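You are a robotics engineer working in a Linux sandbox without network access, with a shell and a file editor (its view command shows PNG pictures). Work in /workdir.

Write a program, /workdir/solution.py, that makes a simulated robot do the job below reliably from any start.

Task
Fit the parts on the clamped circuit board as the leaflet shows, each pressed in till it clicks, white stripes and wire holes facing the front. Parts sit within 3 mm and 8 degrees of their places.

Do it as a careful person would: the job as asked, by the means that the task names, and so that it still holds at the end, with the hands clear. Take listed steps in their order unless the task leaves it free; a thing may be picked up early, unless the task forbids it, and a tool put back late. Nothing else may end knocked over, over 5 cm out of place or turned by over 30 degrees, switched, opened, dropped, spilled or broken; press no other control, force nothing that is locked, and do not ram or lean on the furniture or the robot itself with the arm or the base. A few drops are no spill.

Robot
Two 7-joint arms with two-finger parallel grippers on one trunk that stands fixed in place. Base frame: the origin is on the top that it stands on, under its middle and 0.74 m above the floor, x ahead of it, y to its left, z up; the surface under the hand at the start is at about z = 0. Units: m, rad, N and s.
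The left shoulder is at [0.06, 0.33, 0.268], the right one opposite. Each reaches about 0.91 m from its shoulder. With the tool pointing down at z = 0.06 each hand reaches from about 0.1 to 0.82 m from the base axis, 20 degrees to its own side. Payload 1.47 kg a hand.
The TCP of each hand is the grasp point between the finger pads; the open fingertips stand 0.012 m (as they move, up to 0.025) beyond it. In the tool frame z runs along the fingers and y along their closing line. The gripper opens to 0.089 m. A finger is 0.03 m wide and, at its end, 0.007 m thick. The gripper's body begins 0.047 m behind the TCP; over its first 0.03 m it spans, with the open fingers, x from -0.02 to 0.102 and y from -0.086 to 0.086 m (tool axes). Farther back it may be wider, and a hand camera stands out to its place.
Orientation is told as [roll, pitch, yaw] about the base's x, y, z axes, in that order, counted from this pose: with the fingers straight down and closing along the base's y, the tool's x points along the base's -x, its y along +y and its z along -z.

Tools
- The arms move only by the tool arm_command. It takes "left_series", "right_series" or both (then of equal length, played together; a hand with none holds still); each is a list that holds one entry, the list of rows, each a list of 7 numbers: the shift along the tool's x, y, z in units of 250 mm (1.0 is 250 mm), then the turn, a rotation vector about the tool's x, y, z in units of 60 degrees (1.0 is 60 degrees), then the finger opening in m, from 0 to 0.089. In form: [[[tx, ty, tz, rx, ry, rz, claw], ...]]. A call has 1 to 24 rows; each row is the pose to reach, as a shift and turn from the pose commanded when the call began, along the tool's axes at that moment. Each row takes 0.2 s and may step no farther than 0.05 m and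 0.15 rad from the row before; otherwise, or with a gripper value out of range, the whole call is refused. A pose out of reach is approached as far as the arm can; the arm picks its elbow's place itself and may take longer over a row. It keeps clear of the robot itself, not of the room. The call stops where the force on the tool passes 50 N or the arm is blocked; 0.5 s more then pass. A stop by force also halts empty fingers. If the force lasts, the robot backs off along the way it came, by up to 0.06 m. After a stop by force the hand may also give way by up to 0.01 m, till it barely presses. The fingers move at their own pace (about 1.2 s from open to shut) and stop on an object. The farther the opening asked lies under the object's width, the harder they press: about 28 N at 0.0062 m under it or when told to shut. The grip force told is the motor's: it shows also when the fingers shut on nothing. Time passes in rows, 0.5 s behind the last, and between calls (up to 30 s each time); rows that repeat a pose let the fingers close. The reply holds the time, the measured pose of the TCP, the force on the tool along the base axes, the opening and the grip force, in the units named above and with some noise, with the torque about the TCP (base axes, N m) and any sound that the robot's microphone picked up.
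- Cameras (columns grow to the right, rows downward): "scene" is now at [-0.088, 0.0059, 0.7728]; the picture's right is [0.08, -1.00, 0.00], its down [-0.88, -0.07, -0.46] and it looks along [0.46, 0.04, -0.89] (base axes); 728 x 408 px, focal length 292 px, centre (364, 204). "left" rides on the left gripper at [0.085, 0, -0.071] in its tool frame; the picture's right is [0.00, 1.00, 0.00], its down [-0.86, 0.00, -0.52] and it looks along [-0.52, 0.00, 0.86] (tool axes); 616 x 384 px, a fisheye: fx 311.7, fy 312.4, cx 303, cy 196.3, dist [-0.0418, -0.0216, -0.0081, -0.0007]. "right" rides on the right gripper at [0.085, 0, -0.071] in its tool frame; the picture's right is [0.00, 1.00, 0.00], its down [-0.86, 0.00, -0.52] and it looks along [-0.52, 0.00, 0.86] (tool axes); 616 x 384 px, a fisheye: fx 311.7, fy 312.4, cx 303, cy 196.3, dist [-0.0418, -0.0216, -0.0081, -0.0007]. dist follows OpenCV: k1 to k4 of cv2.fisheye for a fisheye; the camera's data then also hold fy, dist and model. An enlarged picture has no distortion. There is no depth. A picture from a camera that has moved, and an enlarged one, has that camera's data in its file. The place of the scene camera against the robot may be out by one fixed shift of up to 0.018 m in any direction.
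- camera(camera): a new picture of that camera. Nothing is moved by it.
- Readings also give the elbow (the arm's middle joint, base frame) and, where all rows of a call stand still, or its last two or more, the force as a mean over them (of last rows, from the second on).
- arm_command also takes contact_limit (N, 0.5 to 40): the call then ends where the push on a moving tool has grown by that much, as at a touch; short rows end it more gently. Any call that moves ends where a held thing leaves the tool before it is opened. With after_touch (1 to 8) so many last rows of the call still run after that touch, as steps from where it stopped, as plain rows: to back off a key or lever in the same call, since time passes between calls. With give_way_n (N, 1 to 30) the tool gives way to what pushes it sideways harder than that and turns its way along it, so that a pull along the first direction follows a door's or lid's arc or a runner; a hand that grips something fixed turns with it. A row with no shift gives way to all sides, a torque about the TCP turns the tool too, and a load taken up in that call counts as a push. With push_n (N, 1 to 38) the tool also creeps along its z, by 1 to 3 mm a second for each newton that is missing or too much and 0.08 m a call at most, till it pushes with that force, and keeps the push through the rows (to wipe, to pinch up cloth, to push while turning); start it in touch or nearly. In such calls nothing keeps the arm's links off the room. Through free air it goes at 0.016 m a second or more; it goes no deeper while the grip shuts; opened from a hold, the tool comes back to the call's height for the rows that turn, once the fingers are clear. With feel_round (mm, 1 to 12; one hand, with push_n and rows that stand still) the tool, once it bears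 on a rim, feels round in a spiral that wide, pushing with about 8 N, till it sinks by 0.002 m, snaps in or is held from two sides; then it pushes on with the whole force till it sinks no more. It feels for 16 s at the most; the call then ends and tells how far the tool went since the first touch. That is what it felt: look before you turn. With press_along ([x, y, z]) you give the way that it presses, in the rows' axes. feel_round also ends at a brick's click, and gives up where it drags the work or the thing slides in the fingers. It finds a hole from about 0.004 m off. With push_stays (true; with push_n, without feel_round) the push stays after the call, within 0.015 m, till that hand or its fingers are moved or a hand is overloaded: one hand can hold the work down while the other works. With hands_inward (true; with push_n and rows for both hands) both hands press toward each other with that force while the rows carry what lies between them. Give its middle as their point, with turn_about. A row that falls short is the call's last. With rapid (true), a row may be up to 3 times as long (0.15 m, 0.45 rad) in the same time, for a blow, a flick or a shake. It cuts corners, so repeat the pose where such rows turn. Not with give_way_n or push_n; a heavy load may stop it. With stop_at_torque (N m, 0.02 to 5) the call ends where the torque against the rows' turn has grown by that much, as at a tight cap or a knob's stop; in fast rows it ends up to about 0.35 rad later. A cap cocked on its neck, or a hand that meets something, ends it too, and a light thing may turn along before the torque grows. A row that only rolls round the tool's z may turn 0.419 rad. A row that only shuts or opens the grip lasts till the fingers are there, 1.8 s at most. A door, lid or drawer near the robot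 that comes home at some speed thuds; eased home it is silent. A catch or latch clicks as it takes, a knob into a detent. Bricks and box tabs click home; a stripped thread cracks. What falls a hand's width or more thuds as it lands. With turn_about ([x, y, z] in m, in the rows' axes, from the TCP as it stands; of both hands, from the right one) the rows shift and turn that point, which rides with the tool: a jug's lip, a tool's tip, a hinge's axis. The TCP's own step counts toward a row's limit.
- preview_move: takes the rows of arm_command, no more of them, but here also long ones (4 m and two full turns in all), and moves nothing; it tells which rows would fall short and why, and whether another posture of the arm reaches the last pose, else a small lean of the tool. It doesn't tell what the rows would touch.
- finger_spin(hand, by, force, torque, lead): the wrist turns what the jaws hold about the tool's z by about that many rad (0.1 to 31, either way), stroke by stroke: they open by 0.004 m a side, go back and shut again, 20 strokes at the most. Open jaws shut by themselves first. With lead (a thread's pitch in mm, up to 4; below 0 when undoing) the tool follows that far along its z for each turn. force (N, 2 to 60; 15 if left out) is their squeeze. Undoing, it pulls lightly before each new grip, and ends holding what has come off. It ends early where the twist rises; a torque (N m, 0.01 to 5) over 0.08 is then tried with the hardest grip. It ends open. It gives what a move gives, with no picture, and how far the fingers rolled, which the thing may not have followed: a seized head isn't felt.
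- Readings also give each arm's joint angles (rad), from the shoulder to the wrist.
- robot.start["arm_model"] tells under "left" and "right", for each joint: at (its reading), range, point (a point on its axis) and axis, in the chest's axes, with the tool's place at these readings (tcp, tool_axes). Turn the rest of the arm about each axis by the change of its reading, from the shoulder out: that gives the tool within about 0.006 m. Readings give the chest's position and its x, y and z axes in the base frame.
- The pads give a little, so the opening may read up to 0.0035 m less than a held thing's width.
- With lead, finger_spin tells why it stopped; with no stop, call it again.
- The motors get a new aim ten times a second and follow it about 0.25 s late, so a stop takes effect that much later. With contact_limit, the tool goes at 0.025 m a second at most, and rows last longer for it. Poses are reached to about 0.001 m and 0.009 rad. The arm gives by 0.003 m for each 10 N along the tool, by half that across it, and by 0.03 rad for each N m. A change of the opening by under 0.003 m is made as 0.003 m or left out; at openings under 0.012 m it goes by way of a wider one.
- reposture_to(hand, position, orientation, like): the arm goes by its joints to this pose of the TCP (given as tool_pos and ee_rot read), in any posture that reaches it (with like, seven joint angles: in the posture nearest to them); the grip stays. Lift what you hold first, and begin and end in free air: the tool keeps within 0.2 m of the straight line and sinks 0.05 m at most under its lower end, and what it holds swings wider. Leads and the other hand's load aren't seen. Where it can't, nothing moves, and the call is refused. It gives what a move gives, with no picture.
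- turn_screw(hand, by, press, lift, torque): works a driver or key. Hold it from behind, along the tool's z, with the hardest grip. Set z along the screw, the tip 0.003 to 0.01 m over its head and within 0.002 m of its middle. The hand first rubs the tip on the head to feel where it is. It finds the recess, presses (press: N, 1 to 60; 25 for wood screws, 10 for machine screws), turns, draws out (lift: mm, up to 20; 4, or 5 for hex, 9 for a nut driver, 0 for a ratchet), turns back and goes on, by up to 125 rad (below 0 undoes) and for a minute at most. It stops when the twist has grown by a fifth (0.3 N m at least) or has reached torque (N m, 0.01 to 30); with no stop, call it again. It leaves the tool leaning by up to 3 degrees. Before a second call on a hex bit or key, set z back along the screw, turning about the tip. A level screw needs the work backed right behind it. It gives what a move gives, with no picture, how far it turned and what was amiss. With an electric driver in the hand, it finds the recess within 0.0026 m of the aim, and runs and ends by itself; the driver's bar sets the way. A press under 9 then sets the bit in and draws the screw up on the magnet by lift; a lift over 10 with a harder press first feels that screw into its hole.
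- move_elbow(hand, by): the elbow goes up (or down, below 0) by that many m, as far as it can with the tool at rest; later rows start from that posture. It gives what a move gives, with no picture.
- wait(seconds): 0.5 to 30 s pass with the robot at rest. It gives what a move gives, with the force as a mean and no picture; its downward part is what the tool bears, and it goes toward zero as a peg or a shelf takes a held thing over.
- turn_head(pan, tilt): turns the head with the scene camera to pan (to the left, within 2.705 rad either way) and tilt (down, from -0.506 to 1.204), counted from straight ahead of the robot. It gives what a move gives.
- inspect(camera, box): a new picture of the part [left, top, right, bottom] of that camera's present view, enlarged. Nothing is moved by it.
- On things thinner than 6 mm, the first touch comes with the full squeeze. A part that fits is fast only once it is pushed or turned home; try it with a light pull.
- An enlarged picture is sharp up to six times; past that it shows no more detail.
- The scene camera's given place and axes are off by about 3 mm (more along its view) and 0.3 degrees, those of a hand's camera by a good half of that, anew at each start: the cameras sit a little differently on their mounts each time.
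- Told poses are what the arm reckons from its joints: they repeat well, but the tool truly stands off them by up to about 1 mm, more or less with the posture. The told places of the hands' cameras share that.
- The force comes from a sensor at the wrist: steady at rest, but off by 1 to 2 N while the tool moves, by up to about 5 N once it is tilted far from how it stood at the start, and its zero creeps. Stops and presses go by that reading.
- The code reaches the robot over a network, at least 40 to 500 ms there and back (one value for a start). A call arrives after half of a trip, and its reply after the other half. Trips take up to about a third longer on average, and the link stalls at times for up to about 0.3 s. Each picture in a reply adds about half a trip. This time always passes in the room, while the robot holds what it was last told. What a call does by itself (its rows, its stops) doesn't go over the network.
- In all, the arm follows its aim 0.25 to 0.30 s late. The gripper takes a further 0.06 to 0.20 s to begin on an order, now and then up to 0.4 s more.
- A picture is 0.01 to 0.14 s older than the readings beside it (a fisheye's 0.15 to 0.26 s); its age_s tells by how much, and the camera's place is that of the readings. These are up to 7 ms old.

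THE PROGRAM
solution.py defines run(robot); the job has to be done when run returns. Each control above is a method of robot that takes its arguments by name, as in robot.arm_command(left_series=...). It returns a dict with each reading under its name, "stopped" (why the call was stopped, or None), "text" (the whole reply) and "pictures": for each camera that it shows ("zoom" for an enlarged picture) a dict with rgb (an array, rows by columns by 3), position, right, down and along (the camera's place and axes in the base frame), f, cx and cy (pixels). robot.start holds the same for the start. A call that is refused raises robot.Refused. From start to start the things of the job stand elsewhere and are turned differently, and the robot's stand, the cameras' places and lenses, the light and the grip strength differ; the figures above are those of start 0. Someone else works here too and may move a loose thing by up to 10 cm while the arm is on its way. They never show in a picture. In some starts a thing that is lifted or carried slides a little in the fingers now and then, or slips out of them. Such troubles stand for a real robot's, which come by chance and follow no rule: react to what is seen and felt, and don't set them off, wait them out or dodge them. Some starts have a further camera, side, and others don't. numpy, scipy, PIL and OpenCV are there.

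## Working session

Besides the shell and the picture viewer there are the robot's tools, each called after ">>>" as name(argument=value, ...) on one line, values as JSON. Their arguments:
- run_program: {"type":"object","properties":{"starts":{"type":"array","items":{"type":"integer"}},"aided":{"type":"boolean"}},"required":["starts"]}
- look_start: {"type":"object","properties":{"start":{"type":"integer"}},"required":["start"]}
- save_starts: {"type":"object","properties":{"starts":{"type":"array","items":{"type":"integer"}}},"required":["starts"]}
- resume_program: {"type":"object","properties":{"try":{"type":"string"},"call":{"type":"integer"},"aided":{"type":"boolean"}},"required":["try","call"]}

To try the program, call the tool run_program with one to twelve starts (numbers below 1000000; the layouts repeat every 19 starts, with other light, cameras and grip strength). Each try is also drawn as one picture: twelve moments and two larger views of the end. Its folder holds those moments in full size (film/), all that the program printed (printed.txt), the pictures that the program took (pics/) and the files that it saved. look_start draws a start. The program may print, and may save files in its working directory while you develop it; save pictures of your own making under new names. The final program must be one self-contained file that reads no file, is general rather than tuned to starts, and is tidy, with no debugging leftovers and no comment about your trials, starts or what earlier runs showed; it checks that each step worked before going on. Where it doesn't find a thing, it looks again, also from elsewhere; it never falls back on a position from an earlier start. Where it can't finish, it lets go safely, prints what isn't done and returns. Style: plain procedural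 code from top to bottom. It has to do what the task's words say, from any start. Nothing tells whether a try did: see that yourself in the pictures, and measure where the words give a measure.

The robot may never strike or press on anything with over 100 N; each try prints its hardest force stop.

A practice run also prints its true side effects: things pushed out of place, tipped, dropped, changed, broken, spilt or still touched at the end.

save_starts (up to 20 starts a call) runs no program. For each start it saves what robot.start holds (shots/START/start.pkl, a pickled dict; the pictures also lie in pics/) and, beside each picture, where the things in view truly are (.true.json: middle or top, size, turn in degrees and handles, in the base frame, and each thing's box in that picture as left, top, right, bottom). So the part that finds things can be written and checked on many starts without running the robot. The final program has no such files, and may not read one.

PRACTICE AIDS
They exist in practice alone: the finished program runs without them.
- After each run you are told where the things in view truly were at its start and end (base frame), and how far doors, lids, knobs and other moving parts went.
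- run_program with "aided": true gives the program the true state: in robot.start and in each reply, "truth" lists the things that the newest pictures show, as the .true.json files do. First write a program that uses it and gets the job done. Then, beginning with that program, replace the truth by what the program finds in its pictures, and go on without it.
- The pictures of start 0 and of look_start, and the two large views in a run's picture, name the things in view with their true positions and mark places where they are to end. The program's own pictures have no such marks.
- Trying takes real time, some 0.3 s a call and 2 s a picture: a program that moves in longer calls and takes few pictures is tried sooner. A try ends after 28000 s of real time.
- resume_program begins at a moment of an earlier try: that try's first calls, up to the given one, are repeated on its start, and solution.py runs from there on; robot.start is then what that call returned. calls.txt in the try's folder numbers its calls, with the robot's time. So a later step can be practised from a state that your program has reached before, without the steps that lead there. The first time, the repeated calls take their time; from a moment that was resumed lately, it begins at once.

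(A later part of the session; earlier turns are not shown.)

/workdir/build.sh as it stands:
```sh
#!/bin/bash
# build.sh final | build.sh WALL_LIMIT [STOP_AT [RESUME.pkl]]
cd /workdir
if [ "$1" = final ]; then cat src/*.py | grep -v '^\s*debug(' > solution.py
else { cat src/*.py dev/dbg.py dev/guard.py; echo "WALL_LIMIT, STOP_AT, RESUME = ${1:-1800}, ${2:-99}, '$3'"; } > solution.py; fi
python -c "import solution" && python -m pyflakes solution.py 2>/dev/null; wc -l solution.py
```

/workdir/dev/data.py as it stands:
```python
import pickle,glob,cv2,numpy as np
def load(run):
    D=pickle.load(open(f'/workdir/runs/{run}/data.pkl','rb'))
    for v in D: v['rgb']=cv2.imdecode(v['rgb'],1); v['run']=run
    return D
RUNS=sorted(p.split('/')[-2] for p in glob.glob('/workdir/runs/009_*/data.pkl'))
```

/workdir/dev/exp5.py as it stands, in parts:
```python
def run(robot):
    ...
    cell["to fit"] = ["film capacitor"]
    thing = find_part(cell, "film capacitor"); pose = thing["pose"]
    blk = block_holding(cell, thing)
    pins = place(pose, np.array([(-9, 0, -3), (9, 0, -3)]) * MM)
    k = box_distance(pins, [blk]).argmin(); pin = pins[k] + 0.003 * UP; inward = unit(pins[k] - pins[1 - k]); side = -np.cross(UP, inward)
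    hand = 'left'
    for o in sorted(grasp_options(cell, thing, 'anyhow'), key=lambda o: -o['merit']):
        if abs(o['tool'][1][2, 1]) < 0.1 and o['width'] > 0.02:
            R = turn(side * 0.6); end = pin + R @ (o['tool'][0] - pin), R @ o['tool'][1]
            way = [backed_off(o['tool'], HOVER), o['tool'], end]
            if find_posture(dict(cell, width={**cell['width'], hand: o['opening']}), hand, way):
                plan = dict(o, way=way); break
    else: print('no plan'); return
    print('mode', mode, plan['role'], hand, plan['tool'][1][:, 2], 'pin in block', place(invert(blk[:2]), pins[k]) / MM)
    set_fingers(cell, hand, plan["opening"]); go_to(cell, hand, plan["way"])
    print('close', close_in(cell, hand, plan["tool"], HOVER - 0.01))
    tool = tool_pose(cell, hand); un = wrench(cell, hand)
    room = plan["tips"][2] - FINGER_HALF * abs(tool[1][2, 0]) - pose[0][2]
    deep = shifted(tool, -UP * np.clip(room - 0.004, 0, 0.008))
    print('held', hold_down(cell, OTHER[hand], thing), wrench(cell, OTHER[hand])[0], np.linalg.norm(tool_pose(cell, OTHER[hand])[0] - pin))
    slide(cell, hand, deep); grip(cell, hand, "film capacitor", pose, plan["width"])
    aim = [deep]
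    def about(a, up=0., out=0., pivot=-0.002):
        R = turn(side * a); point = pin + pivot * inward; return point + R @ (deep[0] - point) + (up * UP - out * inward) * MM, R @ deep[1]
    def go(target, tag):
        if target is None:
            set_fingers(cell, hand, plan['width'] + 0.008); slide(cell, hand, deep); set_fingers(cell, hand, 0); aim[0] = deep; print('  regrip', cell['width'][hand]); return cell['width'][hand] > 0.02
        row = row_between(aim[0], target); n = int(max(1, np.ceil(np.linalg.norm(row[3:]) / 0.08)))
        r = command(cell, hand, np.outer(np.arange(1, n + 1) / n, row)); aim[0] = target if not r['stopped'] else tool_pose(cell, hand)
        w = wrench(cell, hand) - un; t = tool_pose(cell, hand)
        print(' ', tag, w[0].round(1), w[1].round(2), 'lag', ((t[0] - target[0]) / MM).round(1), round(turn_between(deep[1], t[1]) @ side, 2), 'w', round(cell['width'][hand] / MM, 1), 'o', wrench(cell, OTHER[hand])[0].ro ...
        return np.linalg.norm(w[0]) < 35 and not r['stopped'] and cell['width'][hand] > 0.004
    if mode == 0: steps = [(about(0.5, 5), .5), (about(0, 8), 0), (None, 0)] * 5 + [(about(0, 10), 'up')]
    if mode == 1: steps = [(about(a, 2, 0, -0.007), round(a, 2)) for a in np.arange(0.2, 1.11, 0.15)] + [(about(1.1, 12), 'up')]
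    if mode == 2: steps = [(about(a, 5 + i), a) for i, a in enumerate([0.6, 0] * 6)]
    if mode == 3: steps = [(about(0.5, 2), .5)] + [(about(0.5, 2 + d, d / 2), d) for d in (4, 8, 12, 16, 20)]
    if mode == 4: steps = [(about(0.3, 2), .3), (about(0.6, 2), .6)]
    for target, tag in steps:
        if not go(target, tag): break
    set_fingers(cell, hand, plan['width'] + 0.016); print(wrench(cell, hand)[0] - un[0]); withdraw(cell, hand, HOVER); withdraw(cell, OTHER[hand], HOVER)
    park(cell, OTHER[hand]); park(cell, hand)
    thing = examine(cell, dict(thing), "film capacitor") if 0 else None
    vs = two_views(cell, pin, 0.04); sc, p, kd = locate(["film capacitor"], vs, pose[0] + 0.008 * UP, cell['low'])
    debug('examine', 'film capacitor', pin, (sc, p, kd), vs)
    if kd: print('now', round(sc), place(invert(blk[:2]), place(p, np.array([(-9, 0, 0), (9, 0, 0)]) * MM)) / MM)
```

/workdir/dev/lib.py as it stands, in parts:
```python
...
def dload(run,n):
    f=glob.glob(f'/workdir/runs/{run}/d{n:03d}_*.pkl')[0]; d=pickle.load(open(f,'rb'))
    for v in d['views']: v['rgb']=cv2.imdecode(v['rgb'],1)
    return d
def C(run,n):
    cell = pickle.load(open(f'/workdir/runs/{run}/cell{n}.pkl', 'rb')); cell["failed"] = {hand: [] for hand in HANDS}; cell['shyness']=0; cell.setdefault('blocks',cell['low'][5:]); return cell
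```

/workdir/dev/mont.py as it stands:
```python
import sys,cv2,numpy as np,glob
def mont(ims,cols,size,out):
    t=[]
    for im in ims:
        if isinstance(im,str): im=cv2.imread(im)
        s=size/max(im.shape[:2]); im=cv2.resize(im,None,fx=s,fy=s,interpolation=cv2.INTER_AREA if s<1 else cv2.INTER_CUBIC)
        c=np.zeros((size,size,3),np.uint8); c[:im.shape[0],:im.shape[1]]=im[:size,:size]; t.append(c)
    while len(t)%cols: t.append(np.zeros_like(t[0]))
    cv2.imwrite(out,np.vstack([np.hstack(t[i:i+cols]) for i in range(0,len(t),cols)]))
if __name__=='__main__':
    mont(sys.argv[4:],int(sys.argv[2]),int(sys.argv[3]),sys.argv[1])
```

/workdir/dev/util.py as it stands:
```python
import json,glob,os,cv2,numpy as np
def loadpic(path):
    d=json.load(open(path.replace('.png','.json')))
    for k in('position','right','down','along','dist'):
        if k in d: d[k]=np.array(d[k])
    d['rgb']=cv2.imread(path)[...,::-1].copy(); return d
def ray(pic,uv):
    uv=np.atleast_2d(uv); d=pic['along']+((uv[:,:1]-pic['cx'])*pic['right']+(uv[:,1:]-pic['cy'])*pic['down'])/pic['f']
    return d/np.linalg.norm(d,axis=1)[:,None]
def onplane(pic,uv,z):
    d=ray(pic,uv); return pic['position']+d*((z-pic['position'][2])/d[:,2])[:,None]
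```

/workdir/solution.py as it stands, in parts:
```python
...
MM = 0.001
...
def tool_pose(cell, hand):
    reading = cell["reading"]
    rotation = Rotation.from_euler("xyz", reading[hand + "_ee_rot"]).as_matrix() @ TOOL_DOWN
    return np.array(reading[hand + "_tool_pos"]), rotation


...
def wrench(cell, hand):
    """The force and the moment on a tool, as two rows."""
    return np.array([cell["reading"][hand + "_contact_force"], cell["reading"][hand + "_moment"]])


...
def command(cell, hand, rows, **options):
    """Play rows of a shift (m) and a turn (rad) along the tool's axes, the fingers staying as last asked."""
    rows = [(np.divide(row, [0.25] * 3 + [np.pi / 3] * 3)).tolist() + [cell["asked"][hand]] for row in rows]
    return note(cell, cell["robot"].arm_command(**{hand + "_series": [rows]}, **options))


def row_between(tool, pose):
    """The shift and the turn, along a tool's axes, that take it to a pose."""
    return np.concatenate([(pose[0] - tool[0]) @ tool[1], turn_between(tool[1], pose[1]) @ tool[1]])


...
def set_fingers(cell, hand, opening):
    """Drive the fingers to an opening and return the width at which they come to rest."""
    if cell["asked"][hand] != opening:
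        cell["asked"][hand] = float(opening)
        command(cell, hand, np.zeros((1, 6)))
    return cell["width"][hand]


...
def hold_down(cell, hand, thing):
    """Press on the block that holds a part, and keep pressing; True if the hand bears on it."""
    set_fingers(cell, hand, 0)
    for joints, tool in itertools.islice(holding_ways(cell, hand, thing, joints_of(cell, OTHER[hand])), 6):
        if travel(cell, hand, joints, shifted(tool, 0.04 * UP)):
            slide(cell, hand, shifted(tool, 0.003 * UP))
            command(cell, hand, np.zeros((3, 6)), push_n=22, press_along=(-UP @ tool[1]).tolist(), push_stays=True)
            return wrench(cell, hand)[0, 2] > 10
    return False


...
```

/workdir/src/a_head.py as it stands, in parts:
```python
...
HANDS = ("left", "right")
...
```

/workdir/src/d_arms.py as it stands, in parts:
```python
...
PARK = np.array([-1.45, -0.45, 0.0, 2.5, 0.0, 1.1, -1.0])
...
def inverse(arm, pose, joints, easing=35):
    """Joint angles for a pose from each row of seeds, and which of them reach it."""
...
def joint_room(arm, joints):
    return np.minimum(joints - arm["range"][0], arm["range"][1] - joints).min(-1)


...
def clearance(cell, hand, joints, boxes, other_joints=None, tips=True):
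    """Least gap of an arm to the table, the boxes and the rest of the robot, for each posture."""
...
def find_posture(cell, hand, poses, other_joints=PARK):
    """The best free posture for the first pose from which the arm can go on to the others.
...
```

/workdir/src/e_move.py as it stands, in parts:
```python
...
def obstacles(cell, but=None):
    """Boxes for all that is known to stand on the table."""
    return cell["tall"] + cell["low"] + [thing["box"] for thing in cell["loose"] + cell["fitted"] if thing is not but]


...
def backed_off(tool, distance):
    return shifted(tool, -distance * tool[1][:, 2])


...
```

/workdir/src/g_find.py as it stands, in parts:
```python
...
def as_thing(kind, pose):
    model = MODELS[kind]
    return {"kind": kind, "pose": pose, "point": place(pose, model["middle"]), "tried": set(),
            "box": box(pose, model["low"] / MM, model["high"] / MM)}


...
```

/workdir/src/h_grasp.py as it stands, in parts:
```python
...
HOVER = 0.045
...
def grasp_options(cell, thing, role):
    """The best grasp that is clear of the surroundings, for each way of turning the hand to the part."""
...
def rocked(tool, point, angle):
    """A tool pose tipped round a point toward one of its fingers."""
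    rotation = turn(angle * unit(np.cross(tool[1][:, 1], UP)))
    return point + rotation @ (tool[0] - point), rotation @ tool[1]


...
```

>>> run_program(starts=[11,30,49,68,87], aided=true)

```text
start 11: the program ran to its end; ended at 55 s after 38 calls; force stops 0; side effects: none; picture: runs/041_start11/film.png
truly, at the start (base frame, m): mains terminal middle [0.134, 0.18, 0.007], turned -98.0 degrees; film capacitor middle [0.279, -0.37, 0.02], turned -43.0 degrees; ring choke middle [0.39, 0.0, 0.015], turned -4.0 degrees; dimming module middle [0.235, -0.078, 0.008], turned -35.0 degrees; bulk capacitor middle [0.461, 0.033, 0.011], turned -28.0 degrees; bulk capacitor middle [0.18, 0.075, 0.011], turned 138.0 degrees; power transformer middle [0.446, -0.588, 0.017], turned 72.0 degrees; transistor cooler middle [0.346, 0.013, 0.011], turned -73.0 degrees; output capacitor middle [0.399, -0.291, 0.016], turned 174.0 degrees; output capacitor middle [0.248, -0.31, 0.008], turned -118.0 degrees; output terminal middle [0.244, -0.187, 0.007], turned 24.0 degrees; leaflet middle [0.627, -0.091, 0.133], turned -87.0 degrees; left kitting block middle [0.37, 0.13, 0.006], turned -90.0 degrees; right kitting block middle [0.382, -0.444, 0.006], turned -88.0 degrees
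truly, at the end (base frame, m): mains terminal middle [0.134, 0.18, 0.007], turned -98.0 degrees; film capacitor middle [0.279, -0.37, 0.02], turned -43.0 degrees; ring choke middle [0.39, 0.0, 0.015], turned -4.0 degrees; dimming module middle [0.235, -0.078, 0.008], turned -35.0 degrees; bulk capacitor middle [0.461, 0.033, 0.011], turned -28.0 degrees; bulk capacitor middle [0.18, 0.075, 0.011], turned 138.0 degrees; power transformer middle [0.446, -0.588, 0.017], turned 72.0 degrees; transistor cooler middle [0.346, 0.013, 0.011], turned -73.0 degrees; output capacitor middle [0.399, -0.291, 0.016], turned 174.0 degrees; output capacitor middle [0.248, -0.31, 0.008], turned -118.0 degrees; output terminal middle [0.244, -0.187, 0.007], turned 24.0 degrees; right kitting block middle [0.382, -0.444, 0.006], turned -88.0 degrees
no plan

start 30: the program ran to its end; ended at 54 s after 37 calls; force stops 0; side effects: none; picture: runs/041_start30/film.png
truly, at the start (base frame, m): mains terminal middle [0.134, 0.18, 0.007], turned -98.0 degrees; film capacitor middle [0.279, -0.37, 0.02], turned -43.0 degrees; ring choke middle [0.39, 0.0, 0.015], turned -4.0 degrees; dimming module middle [0.235, -0.078, 0.008], turned -35.0 degrees; bulk capacitor middle [0.461, 0.033, 0.011], turned -28.0 degrees; bulk capacitor middle [0.18, 0.075, 0.011], turned 138.0 degrees; power transformer middle [0.446, -0.588, 0.017], turned 72.0 degrees; transistor cooler middle [0.346, 0.013, 0.011], turned -73.0 degrees; output capacitor middle [0.399, -0.291, 0.016], turned 174.0 degrees; output capacitor middle [0.248, -0.31, 0.008], turned -118.0 degrees; output terminal middle [0.244, -0.187, 0.007], turned 24.0 degrees; right kitting block middle [0.382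, -0.444, 0.006], turned -88.0 degrees; leaflet middle [0.627, -0.091, 0.133], turned -87.0 degrees; left kitting block middle [0.37, 0.13, 0.006], turned -90.0 degrees
truly, at the end (base frame, m): mains terminal middle [0.134, 0.18, 0.007], turned -98.0 degrees; film capacitor middle [0.279, -0.37, 0.02], turned -43.0 degrees; ring choke middle [0.39, 0.0, 0.015], turned -4.0 degrees; dimming module middle [0.235, -0.078, 0.008], turned -35.0 degrees; bulk capacitor middle [0.461, 0.033, 0.011], turned -28.0 degrees; bulk capacitor middle [0.18, 0.075, 0.011], turned 138.0 degrees; power transformer middle [0.446, -0.588, 0.017], turned 72.0 degrees; transistor cooler middle [0.346, 0.013, 0.011], turned -73.0 degrees; output capacitor middle [0.399, -0.291, 0.016], turned 174.0 degrees; output capacitor middle [0.248, -0.31, 0.008], turned -118.0 degrees; output terminal middle [0.244, -0.187, 0.007], turned 24.0 degrees; right kitting block middle [0.382, -0.444, 0.006], turned -88.0 degrees
no plan

start 49: the program ran to its end; ended at 53 s after 38 calls; force stops 0; side effects: none; picture: runs/041_start49/film.png
truly, at the start (base frame, m): mains terminal middle [0.134, 0.18, 0.007], turned -98.0 degrees; film capacitor middle [0.279, -0.37, 0.02], turned -43.0 degrees; ring choke middle [0.39, 0.0, 0.015], turned -4.0 degrees; dimming module middle [0.235, -0.078, 0.008], turned -35.0 degrees; bulk capacitor middle [0.461, 0.033, 0.011], turned -28.0 degrees; bulk capacitor middle [0.18, 0.075, 0.011], turned 138.0 degrees; power transformer middle [0.446, -0.588, 0.017], turned 72.0 degrees; transistor cooler middle [0.346, 0.013, 0.011], turned -73.0 degrees; output capacitor middle [0.399, -0.291, 0.016], turned 174.0 degrees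; output capacitor middle [0.248, -0.31, 0.008], turned -118.0 degrees; output terminal middle [0.244, -0.187, 0.007], turned 24.0 degrees; leaflet middle [0.627, -0.091, 0.133], turned -87.0 degrees; left kitting block middle [0.37, 0.13, 0.006], turned -90.0 degrees; right kitting block middle [0.382, -0.444, 0.006], turned -88.0 degrees
truly, at the end (base frame, m): mains terminal middle [0.134, 0.18, 0.007], turned -98.0 degrees; film capacitor middle [0.279, -0.37, 0.02], turned -43.0 degrees; ring choke middle [0.39, 0.0, 0.015], turned -4.0 degrees; dimming module middle [0.235, -0.078, 0.008], turned -35.0 degrees; bulk capacitor middle [0.461, 0.033, 0.011], turned -28.0 degrees; bulk capacitor middle [0.18, 0.075, 0.011], turned 138.0 degrees; power transformer middle [0.446, -0.588, 0.017], turned 72.0 degrees; transistor cooler middle [0.346, 0.013, 0.011], turned -73.0 degrees; output capacitor middle [0.399, -0.291, 0.016], turned 174.0 degrees; output capacitor middle [0.248, -0.31, 0.008], turned -118.0 degrees; output terminal middle [0.244, -0.187, 0.007], turned 24.0 degrees; right kitting block middle [0.382, -0.444, 0.006], turned -88.0 degrees
no plan

start 68: the program ran to its end; ended at 67 s after 38 calls; force stops 0; side effects: none; picture: runs/041_start68/film.png
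truly, at the start (base frame, m): mains terminal middle [0.134, 0.18, 0.007], turned -98.0 degrees; film capacitor middle [0.279, -0.37, 0.02], turned -43.0 degrees; ring choke middle [0.39, 0.0, 0.015], turned -4.0 degrees; dimming module middle [0.235, -0.078, 0.008], turned -35.0 degrees; bulk capacitor middle [0.461, 0.033, 0.011], turned -28.0 degrees; bulk capacitor middle [0.18, 0.075, 0.011], turned 138.0 degrees; power transformer middle [0.446, -0.588, 0.017], turned 72.0 degrees; transistor cooler middle [0.346, 0.013, 0.011], turned -73.0 degrees; output capacitor middle [0.399, -0.292, 0.016], turned 174.0 degrees; output capacitor middle [0.248, -0.31, 0.008], turned -118.0 degrees; output terminal middle [0.244, -0.187, 0.007], turned 23.0 degrees; leaflet middle [0.627, -0.091, 0.133], turned -87.0 degrees; right kitting block middle [0.382, -0.444, 0.006], turned -88.0 degrees; left kitting block middle [0.37, 0.13, 0.006], turned -90.0 degrees; board carton middle [0.71, -0.65, 0.06], turned -86.0 degrees
truly, at the end (base frame, m): mains terminal middle [0.134, 0.18, 0.007], turned -98.0 degrees; film capacitor middle [0.279, -0.37, 0.02], turned -43.0 degrees; ring choke middle [0.39, 0.0, 0.015], turned -4.0 degrees; dimming module middle [0.235, -0.078, 0.008], turned -35.0 degrees; bulk capacitor middle [0.461, 0.033, 0.011], turned -28.0 degrees; bulk capacitor middle [0.18, 0.075, 0.011], turned 138.0 degrees; power transformer middle [0.446, -0.588, 0.017], turned 72.0 degrees; transistor cooler middle [0.346, 0.013, 0.011], turned -73.0 degrees; output capacitor middle [0.399, -0.292, 0.016], turned 174.0 degrees; output capacitor middle [0.248, -0.31, 0.008], turned -118.0 degrees; output terminal middle [0.244, -0.187, 0.007], turned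 23.0 degrees; right kitting block middle [0.382, -0.444, 0.006], turned -88.0 degrees
no plan

start 87: the program ran to its end; ended at 58 s after 38 calls; force stops 0; side effects: none; picture: runs/041_start87/film.png
truly, at the start (base frame, m): mains terminal middle [0.134, 0.18, 0.007], turned -98.0 degrees; film capacitor middle [0.279, -0.37, 0.02], turned -43.0 degrees; ring choke middle [0.39, 0.0, 0.015], turned -4.0 degrees; dimming module middle [0.235, -0.078, 0.008], turned -35.0 degrees; bulk capacitor middle [0.461, 0.033, 0.011], turned -28.0 degrees; bulk capacitor middle [0.18, 0.075, 0.011], turned 138.0 degrees; power transformer middle [0.446, -0.588, 0.017], turned 72.0 degrees; transistor cooler middle [0.346, 0.013, 0.011], turned -73.0 degrees; output capacitor middle [0.399, -0.292, 0.016], turned 174.0 degrees; output capacitor middle [0.248, -0.31, 0.008], turned -118.0 degrees; output terminal middle [0.244, -0.187, 0.007], turned 23.0 degrees; leaflet middle [0.627, -0.091, 0.133], turned -87.0 degrees; right kitting block middle [0.382, -0.444, 0.006], turned -88.0 degrees; left kitting block middle [0.37, 0.13, 0.006], turned -90.0 degrees; board carton middle [0.71, -0.65, 0.06], turned -86.0 degrees
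truly, at the end (base frame, m): mains terminal middle [0.134, 0.18, 0.007], turned -98.0 degrees; film capacitor middle [0.279, -0.37, 0.02], turned -43.0 degrees; ring choke middle [0.39, 0.0, 0.015], turned -4.0 degrees; dimming module middle [0.235, -0.078, 0.008], turned -35.0 degrees; bulk capacitor middle [0.461, 0.033, 0.011], turned -28.0 degrees; bulk capacitor middle [0.18, 0.075, 0.011], turned 138.0 degrees; power transformer middle [0.446, -0.588, 0.017], turned 72.0 degrees; transistor cooler middle [0.346, 0.013, 0.011], turned -73.0 degrees; output capacitor middle [0.399, -0.292, 0.016], turned 174.0 degrees; output capacitor middle [0.248, -0.31, 0.008], turned -118.0 degrees; output terminal middle [0.244, -0.187, 0.007], turned 23.0 degrees; right kitting block middle [0.382, -0.444, 0.006], turned -88.0 degrees
no plan
```

```bash
cd /workdir/dev && export OMP_NUM_THREADS=1 OPENBLAS_NUM_THREADS=1 && cat > t5.py <<'E'
from lib import *
cell=C('033_start68',3); d=dload('037_start11',2); cell['attempted']=[]
thing=as_thing('film capacitor',d['pose']); cell['loose']=[t for t in cell['loose'] if np.linalg.norm(t['point']-thing['point'])>0.03]+[thing]
for o in sorted(grasp_options(cell,thing,'anyhow')+grasp_options(cell,thing,'top'),key=lambda o:-o['merit']):
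    if abs(o['tool'][1][2,1])>0.1 or o['width']<0.02 or o['tool'][1][2,2]>-0.6: continue
    for hand in HANDS:
        arm=cell['arm'][hand]; trial=dict(cell,width={**cell['width'],hand:o['opening']})
        f=find_posture(trial,hand,[backed_off(o['tool'],HOVER),o['tool']])
        if not f: continue
        print(hand,o['role'],'z',o['tool'][1][:,2].round(2),'x',o['tool'][1][:,0].round(2),f[1].round(2))
        for sg in (1,-1):
            j=f[1]; s=''
            for a in np.arange(0,0.95,0.15)*sg:
                p=rocked(o['tool'],thing['pose'][0],a); j,ok=inverse(arm,p,j,easing=0)
                s+=f" {a:.2f}:{'ok' if ok[0] else 'NO'} r{joint_room(arm,j)[0]:.2f} e{j[0,3]:.2f} c{clearance(trial,hand,j,obstacles(cell),PARK,False)[0]*1000:.0f} |"
            print('   ',s)
E
python t5.py
```

```text
left anyhow z [-0.26 -0.28 -0.92] x [ 0.63  0.67 -0.39] [1.14 0.95 0.01 1.08 0.43 0.99 1.74]
     0.00:ok r1.01 e1.03 c27 | 0.15:ok r1.14 e1.30 c21 | 0.30:ok r1.21 e1.49 c13 | 0.45:ok r1.24 e1.63 c5 | 0.60:ok r1.23 e1.72 c-3 | 0.75:ok r1.17 e1.78 c-12 | 0.90:ok r1.02 e1.81 c-20 |
     -0.00:ok r1.01 e1.03 c27 | -0.15:NO r0.45 e0.40 c26 | -0.30:NO r0.08 e0.03 c18 | -0.45:NO r0.08 e0.03 c13 | -0.60:NO r0.08 e0.03 c14 | -0.75:NO r0.08 e0.03 c12 | -0.90:NO r0.08 e0.03 c3 |
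right anyhow z [-0.26 -0.28 -0.92] x [ 0.63  0.67 -0.39] [ 0.13 -0.31 -0.02  2.79 -0.31  1.   -0.49]
     0.00:ok r0.30 e2.86 c27 | 0.15:ok r0.22 e2.94 c21 | 0.30:ok r0.16 e3.00 c13 | 0.45:ok r0.13 e3.03 c5 | 0.60:ok r0.12 e3.04 c-3 | 0.75:ok r0.14 e3.02 c-12 | 0.90:ok r0.19 e2.97 c-20 |
     -0.00:ok r0.30 e2.86 c27 | -0.15:ok r0.39 e2.77 c27 | -0.30:ok r0.49 e2.67 c28 | -0.45:ok r0.60 e2.55 c22 | -0.60:ok r0.72 e2.44 c14 | -0.75:ok r0.84 e2.31 c5 | -0.90:ok r0.97 e2.19 c-5 |
left anyhow z [-0.26 -0.28 -0.92] x [-0.63 -0.67  0.39] [ 1.14  0.95  0.    1.08  0.44  0.99 -1.4 ]
     0.00:ok r1.01 e1.03 c27 | 0.15:NO r0.45 e0.39 c26 | 0.30:NO r0.08 e0.02 c20 | 0.45:NO r0.08 e0.02 c26 | 0.60:NO r0.08 e0.02 c21 | 0.75:NO r0.08 e0.02 c12 | 0.90:NO r0.08 e0.02 c3 |
     -0.00:ok r1.01 e1.03 c27 | -0.15:ok r1.14 e1.30 c21 | -0.30:ok r1.21 e1.49 c13 | -0.45:ok r1.24 e1.63 c5 | -0.60:ok r1.23 e1.72 c-3 | -0.75:ok r1.16 e1.78 c-12 | -0.90:ok r1.02 e1.80 c-20 |
right anyhow z [-0.26 -0.28 -0.92] x [-0.63 -0.67  0.39] [ 0.02 -0.32  0.09  2.79 -0.27  0.99  2.62]
     0.00:ok r0.30 e2.86 c27 | 0.15:ok r0.39 e2.77 c27 | 0.30:ok r0.49 e2.67 c28 | 0.45:ok r0.60 e2.55 c22 | 0.60:ok r0.72 e2.44 c14 | 0.75:ok r0.84 e2.32 c5 | 0.90:ok r0.97 e2.19 c-5 |
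     -0.00:ok r0.30 e2.86 c27 | -0.15:ok r0.18 e2.94 c21 | -0.30:NO r0.00 e3.00 c13 | -0.45:NO r0.00 e3.06 c7 | -0.60:NO r0.00 e3.10 c-3 | -0.75:NO r0.00 e3.08 c-12 | -0.90:NO r0.00 e3.02 c-20 |
left anyhow z [-0.49 -0.52 -0.71] x [-0.48 -0.51  0.71] [ 0.98  0.92  0.07  1.27  0.92  0.94 -1.87]
     0.00:ok r1.04 e1.20 c25 | 0.15:ok r0.91 e0.96 c27 | 0.30:ok r0.44 e0.38 c24 | 0.45:NO r0.73 e0.74 c18 | 0.60:NO r0.67 e0.74 c12 | 0.75:NO r0.63 e0.74 c2 | 0.90:NO r0.58 e0.74 c-13 |
     -0.00:ok r1.04 e1.20 c25 | -0.15:ok r0.99 e1.36 c17 | -0.30:ok r0.75 e1.48 c9 | -0.45:ok r0.43 e1.56 c0 | -0.60:NO r0.00 e1.58 c-8 | -0.75:NO r0.00 e1.66 c-12 | -0.90:NO r0.00 e1.79 c-75 |
right anyhow z [-0.49 -0.52 -0.71] x [-0.48 -0.51  0.71] [ 0.55  0.12 -0.26  2.47 -0.35  1.28  2.84]
     0.00:ok r0.20 e2.58 c25 | 0.15:ok r0.39 e2.51 c27 | 0.30:ok r0.57 e2.44 c24 | 0.45:ok r0.75 e2.36 c16 | 0.60:ok r0.89 e2.27 c9 | 0.75:ok r0.98 e2.18 c0 | 0.90:ok r1.08 e2.08 c-12 |
     -0.00:ok r0.20 e2.58 c25 | -0.15:ok r0.00 e2.63 c17 | -0.30:NO r0.00 e2.66 c12 | -0.45:NO r0.00 e2.69 c8 | -0.60:NO r0.00 e2.71 c2 | -0.75:NO r0.00 e2.72 c-38 | -0.90:NO r0.00 e2.69 c-54 |
```

```bash
cd /workdir && sed -i 's/R = turn(side \* 0.6)/R = turn(side * 0.42)/; s/enumerate(\[0.6, 0\] \* 6)/enumerate([0.5, 0] * 6)/; s/(about(0.6, 2), .6)/(about(0.5, 2), .5)/' dev/exp5.py && ./build.sh 1500 && cat dev/exp5.py >> solution.py && python -c "import solution"
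```

```text
2122 solution.py
```

>>> run_program(starts=[11,49,68], aided=true)

```text
start 11: the program ran to its end; ended at 149 s after 91 calls; force stops 0; side effects: none; picture: runs/042_start11/film.png
truly, at the start (base frame, m): mains terminal middle [0.134, 0.18, 0.007], turned -98.0 degrees; film capacitor middle [0.279, -0.37, 0.02], turned -43.0 degrees; ring choke middle [0.39, 0.0, 0.015], turned -4.0 degrees; dimming module middle [0.235, -0.078, 0.008], turned -35.0 degrees; bulk capacitor middle [0.461, 0.033, 0.011], turned -28.0 degrees; bulk capacitor middle [0.18, 0.075, 0.011], turned 138.0 degrees; power transformer middle [0.446, -0.588, 0.017], turned 72.0 degrees; transistor cooler middle [0.346, 0.013, 0.011], turned -73.0 degrees; output capacitor middle [0.399, -0.291, 0.016], turned 174.0 degrees; output capacitor middle [0.248, -0.31, 0.008], turned -118.0 degrees; output terminal middle [0.244, -0.187, 0.007], turned 24.0 degrees; leaflet middle [0.627, -0.091, 0.133], turned -87.0 degrees; left kitting block middle [0.37, 0.13, 0.006], turned -90.0 degrees; right kitting block middle [0.382, -0.444, 0.006], turned -88.0 degrees
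truly, at the end (base frame, m): mains terminal middle [0.134, 0.18, 0.007], turned -98.0 degrees; film capacitor middle [0.281, -0.369, 0.022], turned -44.0 degrees; ring choke middle [0.39, 0.0, 0.015], turned -4.0 degrees; dimming module middle [0.235, -0.078, 0.008], turned -35.0 degrees; bulk capacitor middle [0.461, 0.033, 0.011], turned -28.0 degrees; bulk capacitor middle [0.18, 0.075, 0.011], turned 138.0 degrees; power transformer middle [0.446, -0.588, 0.017], turned 72.0 degrees; transistor cooler middle [0.346, 0.013, 0.011], turned -73.0 degrees; output capacitor middle [0.399, -0.291, 0.016], turned 174.0 degrees; output capacitor middle [0.269, -0.257, 0.008], turned 152.0 degrees; output terminal middle [0.244, -0.187, 0.007], turned 24.0 degrees; right kitting block middle [0.383, -0.443, 0.006], turned -89.0 degrees
mode 0 anyhow left [-0.263 -0.282 -0.923] pin in block [-95.64   70.216   3.168]
close True
held True [-5.6  5.  21.8] 0.10217901944364516
  0.5 [-1.2 -3.2 -0.3] [0.04 0.2  0.  ] lag [-0.4 -0.8 -0.2] 0.49 w 28.7 o [-5.  5. 22.]  
  0 [-0.5 -4.4 -4.3] [-0.16  0.    0.01] lag [-0.7 -0.3 -2. ] 0.01 w 26.2 o [-6.  5. 22.]  
  regrip 0.0262
  0.5 [ 0.3 -2.7  0.1] [0.1  0.14 0.  ] lag [0.2 0.4 0. ] 0.49 w 28.0 o [-6.  5. 22.]  
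  0 [ 0.9 -4.4 -8.2] [-0.11 -0.06  0.03] lag [ 0.5  0.3 -2. ] -0.0 w 26.2 o [-5.  5. 22.]  
  regrip 0.0262
  0.5 [-1.5 -1.3 -0.2] [ 0.15  0.17 -0.03] lag [-0.7  0.4  0.8] 0.48 w 27.3 o [-6.  5. 22.]  
  0 [  1.   -4.1 -10.2] [-0.09 -0.04  0.01] lag [ 0.4 -0.3 -1. ] -0.01 w 26.2 o [-5.  6. 22.]  
  regrip 0.0262
  0.5 [-0.4 -3.   0.2] [ 0.13  0.21 -0.05] lag [-1.5  0.5  0.6] 0.49 w 27.3 o [-5.  5. 22.]  
  0 [ 0.9 -4.8 -9.1] [-0.15 -0.03  0.01] lag [-0.1 -0.1 -1.1] 0.0 w 25.9 o [-5.  5. 22.]  
  regrip 0.0259
  0.5 [-2.2 -1.8 -0.9] [ 0.17  0.28 -0.04] lag [-2.4  0.8  0.8] 0.49 w 26.2 o [-5.  6. 22.]  
  0 [-0.6 -3.7 -2.9] [-0.06  0.    0.  ] lag [-0.1 -0.1 -0.7] 0.0 w 25.9 o [-4.  6. 22.]  
  regrip 0.0259
  up [  5.3  -9.5 -11.7] [-0.32 -0.16  0.01] lag [-0.5  0.3 -3.6] 0.01 w 25.9 o [-4.  6. 22.]  
[0.  0.1 0.3]
now 54 [[-106.223   83.169    7.698]
 [ -93.548   70.394    8.085]]

start 49: the program ran to its end; ended at 132 s after 78 calls; force stops 0; side effects: none; picture: runs/042_start49/film.png
truly, at the start (base frame, m): mains terminal middle [0.134, 0.18, 0.007], turned -98.0 degrees; film capacitor middle [0.279, -0.37, 0.02], turned -43.0 degrees; ring choke middle [0.39, 0.0, 0.015], turned -4.0 degrees; dimming module middle [0.235, -0.078, 0.008], turned -35.0 degrees; bulk capacitor middle [0.461, 0.033, 0.011], turned -28.0 degrees; bulk capacitor middle [0.18, 0.075, 0.011], turned 138.0 degrees; power transformer middle [0.446, -0.588, 0.017], turned 72.0 degrees; transistor cooler middle [0.346, 0.013, 0.011], turned -73.0 degrees; output capacitor middle [0.399, -0.291, 0.016], turned 174.0 degrees; output capacitor middle [0.248, -0.31, 0.008], turned -118.0 degrees; output terminal middle [0.244, -0.187, 0.007], turned 24.0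 degrees; leaflet middle [0.627, -0.091, 0.133], turned -87.0 degrees; left kitting block middle [0.37, 0.13, 0.006], turned -90.0 degrees; right kitting block middle [0.382, -0.444, 0.006], turned -88.0 degrees
truly, at the end (base frame, m): mains terminal middle [0.134, 0.18, 0.007], turned -98.0 degrees; film capacitor middle [0.28, -0.371, 0.023], turned -43.0 degrees; ring choke middle [0.39, 0.0, 0.015], turned -4.0 degrees; dimming module middle [0.235, -0.078, 0.008], turned -35.0 degrees; bulk capacitor middle [0.461, 0.033, 0.011], turned -28.0 degrees; bulk capacitor middle [0.18, 0.075, 0.011], turned 138.0 degrees; power transformer middle [0.446, -0.588, 0.017], turned 72.0 degrees; transistor cooler middle [0.346, 0.013, 0.011], turned -73.0 degrees; output capacitor middle [0.399, -0.291, 0.016], turned 174.0 degrees; output capacitor middle [0.248, -0.31, 0.008], turned -118.0 degrees; output terminal middle [0.244, -0.187, 0.007], turned 24.0 degrees; right kitting block middle [0.382, -0.444, 0.006], turned -88.0 degrees
mode 2 anyhow left [-0.257 -0.286 -0.923] pin in block [-94.292  70.261   2.967]
close True
held True [-4.9  4.6 27.9] 0.10156144106646196
  0.5 [-1.8 -3.6  0.1] [ 0.11 -0.2   0.28] lag [ 1.2 -0.9 -0.3] 0.49 w 28.8 o [-3.  4. 22.]  
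  0 [ 0.4 -1.3 -0.8] [-0.12 -0.06  0.05] lag [ 0.9 -0.6 -0.9] -0.0 w 26.4 o [-3.  4. 22.]  
  0.5 [-3.5  1.4 -0.9] [ 0.21 -0.13  0.28] lag [-0.2  0.1  0.2] 0.49 w 27.1 o [-3.  4. 22.]  
  0 [ 0.9 -2.6 -2.5] [-0.15 -0.07  0.04] lag [ 1.3 -1.  -0.7] -0.0 w 26.4 o [-4.  4. 22.]  
  0.5 [-4.4  2.3 -1.9] [ 0.29 -0.16  0.28] lag [-0.8  0.9 -0.7] 0.48 w 26.8 o [-3.  4. 22.]  
  0 [ 0.9 -2.5 -3.4] [-0.08 -0.06  0.02] lag [ 1.4 -1.1 -1.5] -0.0 w 26.4 o [-3.  4. 22.]  
  0.5 [-4.3  2.6 -3.5] [ 0.28 -0.1   0.26] lag [-1.2  1.6 -2. ] 0.48 w 26.4 o [-3.  4. 21.]  
  0 [ 2.  -2.1 -6.6] [-0.07 -0.07  0.03] lag [ 1.4 -1.1 -2.4] -0.0 w 26.0 o [-3.  4. 22.]  
  0.5 [-3.9  3.6 -5.9] [ 0.32 -0.14  0.24] lag [-1.8  1.8 -3.8] 0.48 w 26.0 o [-3.  4. 22.]  
  0 [ 2.6 -2.3 -8.9] [-0.06 -0.12  0.04] lag [ 1.4 -0.6 -3.9] 0.0 w 26.0 o [-3.  4. 21.]  
  0.5 [-4.   2.6 -7.6] [ 0.44 -0.04  0.19] lag [-2.   2.1 -5.1] 0.48 w 26.0 o [-3.  4. 21.]  
  0 [  3.   -4.8 -12.2] [-0.14 -0.12  0.03] lag [ 1.3 -0.8 -4.5] -0.0 w 26.0 o [-3.  4. 21.]  
[-0.4  0.   0. ]
now 64 [[-106.058   82.084    9.118]
 [ -93.277   69.409    9.012]]

start 68: the program ran to its end; ended at 133 s after 70 calls; force stops 0; side effects: none; picture: runs/042_start68/film.png
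truly, at the start (base frame, m): mains terminal middle [0.134, 0.18, 0.007], turned -98.0 degrees; film capacitor middle [0.279, -0.37, 0.02], turned -43.0 degrees; ring choke middle [0.39, 0.0, 0.015], turned -4.0 degrees; dimming module middle [0.235, -0.078, 0.008], turned -35.0 degrees; bulk capacitor middle [0.461, 0.033, 0.011], turned -28.0 degrees; bulk capacitor middle [0.18, 0.075, 0.011], turned 138.0 degrees; power transformer middle [0.446, -0.588, 0.017], turned 72.0 degrees; transistor cooler middle [0.346, 0.013, 0.011], turned -73.0 degrees; output capacitor middle [0.399, -0.292, 0.016], turned 174.0 degrees; output capacitor middle [0.248, -0.31, 0.008], turned -118.0 degrees; output terminal middle [0.244, -0.187, 0.007], turned 23.0 degrees; leaflet middle [0.627, -0.091, 0.133], turned -87.0 degrees; right kitting block middle [0.382, -0.444, 0.006], turned -88.0 degrees; left kitting block middle [0.37, 0.13, 0.006], turned -90.0 degrees; board carton middle [0.71, -0.65, 0.06], turned -86.0 degrees
truly, at the end (base frame, m): mains terminal middle [0.134, 0.18, 0.007], turned -98.0 degrees; film capacitor middle [0.276, -0.366, 0.017], turned -43.0 degrees; ring choke middle [0.39, 0.0, 0.015], turned -4.0 degrees; dimming module middle [0.235, -0.078, 0.008], turned -35.0 degrees; bulk capacitor middle [0.461, 0.033, 0.011], turned -28.0 degrees; bulk capacitor middle [0.18, 0.075, 0.011], turned 138.0 degrees; power transformer middle [0.446, -0.588, 0.017], turned 72.0 degrees; transistor cooler middle [0.346, 0.013, 0.011], turned -73.0 degrees; output capacitor middle [0.399, -0.292, 0.016], turned 174.0 degrees; output capacitor middle [0.248, -0.31, 0.008], turned -118.0 degrees; output terminal middle [0.244, -0.187, 0.007], turned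 23.0 degrees; right kitting block middle [0.381, -0.443, 0.006], turned -88.0 degrees
mode 3 anyhow left [-0.257 -0.288 -0.922] pin in block [-93.039  70.665   4.007]
close True
held True [-4.9  3.9 28.3] 0.10122457353029311
  0.5 [-1.7 -2.5  1.8] [-0.06  0.06  0.07] lag [ 0.5 -1.2  2.6] 0.5 w 28.9 o [-4.  3. 22.]  
  4 [ 1.1 -7.   0.1] [-0.06  0.09  0.01] lag [ 1.6 -2.2 -1.1] 0.5 w 28.3 o [-4.  3. 22.]  
  8 [  3.7 -11.4  -5.1] [-0.08  0.17 -0.05] lag [ 2.5 -2.4 -4.7] 0.5 w 27.6 o [-4.  4. 22.]  
  12 [  5.7 -10.7  -9.1] [ 0.01  0.08 -0.06] lag [ 4.7 -0.1 -8.3] 0.49 w 26.8 o [-2.  7. 23.]  
  16 [  7.4 -11.4 -10.8] [-0.04  0.02 -0.03] lag [ 6.  -0.2 -9.3] 0.49 w 26.5 o [-2.  7. 23.]  
  20 [  8.6 -13.  -14.4] [-0.08 -0.03 -0.04] lag [  7.1   0.1 -10.3] 0.5 w 26.5 o [-2.  8. 24.]  
[-0.1  0.  -0.1]
now 65 [[-106.16    84.808    1.194]
 [ -94.263   73.185    8.077]]
```

```bash
cd /workdir && python - <<'E'
s=open('dev/exp5.py').read()
a=s.index("    if mode == 0: steps"); b=s.index("    set_fingers(cell, hand, plan['width'] + 0.016)")
s=s[:a]+'''    want, every = {0: (10, 99), 1: (10, 3), 2: (17, 3), 3: (17, 99), 4: (6, 3)}[mode]
    rise = 5
    for i in range(30):
        if i and i % every == 0:
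            if not go(None, 0): break
            rise = 4 + want / 3
        poses = [about(a, rise) for a in (0.125, 0.25, 0.375, 0.5, 0.375, 0.25, 0.125, 0)]
        r = command(cell, hand, [row_between(aim[0], p) for p in poses]); aim[0] = poses[-1]
        w = wrench(cell, hand) - un; t = tool_pose(cell, hand)
        print(' ', i, round(rise, 1), w[0].round(), w[1].round(2), 'z', round((t[0] - deep[0])[2] / MM, 1), 'w', round(cell['width'][hand] / MM, 1), (r['stopped'] or '')[:90])
        if r['stopped'] or cell['width'][hand] < 0.004: break
        if np.linalg.norm(w[0]) < 1.2 and rise > 8: print('FREE'); break
        rise += np.clip(0.4 * (want + w[0, 2]), -2, 2.5)
'''+s[b:]
s=s.replace("    print('held'","    global PUSH; PUSH = 35 if mode in (2, 3) else 22\n    print('held'")
open('dev/exp5.py','w').write(s)
E
./build.sh 1500 && sed -i 's/push_n=22,/push_n=PUSH,/' solution.py && cat dev/exp5.py >> solution.py && python -c "import solution"
```

```text
2122 solution.py
```

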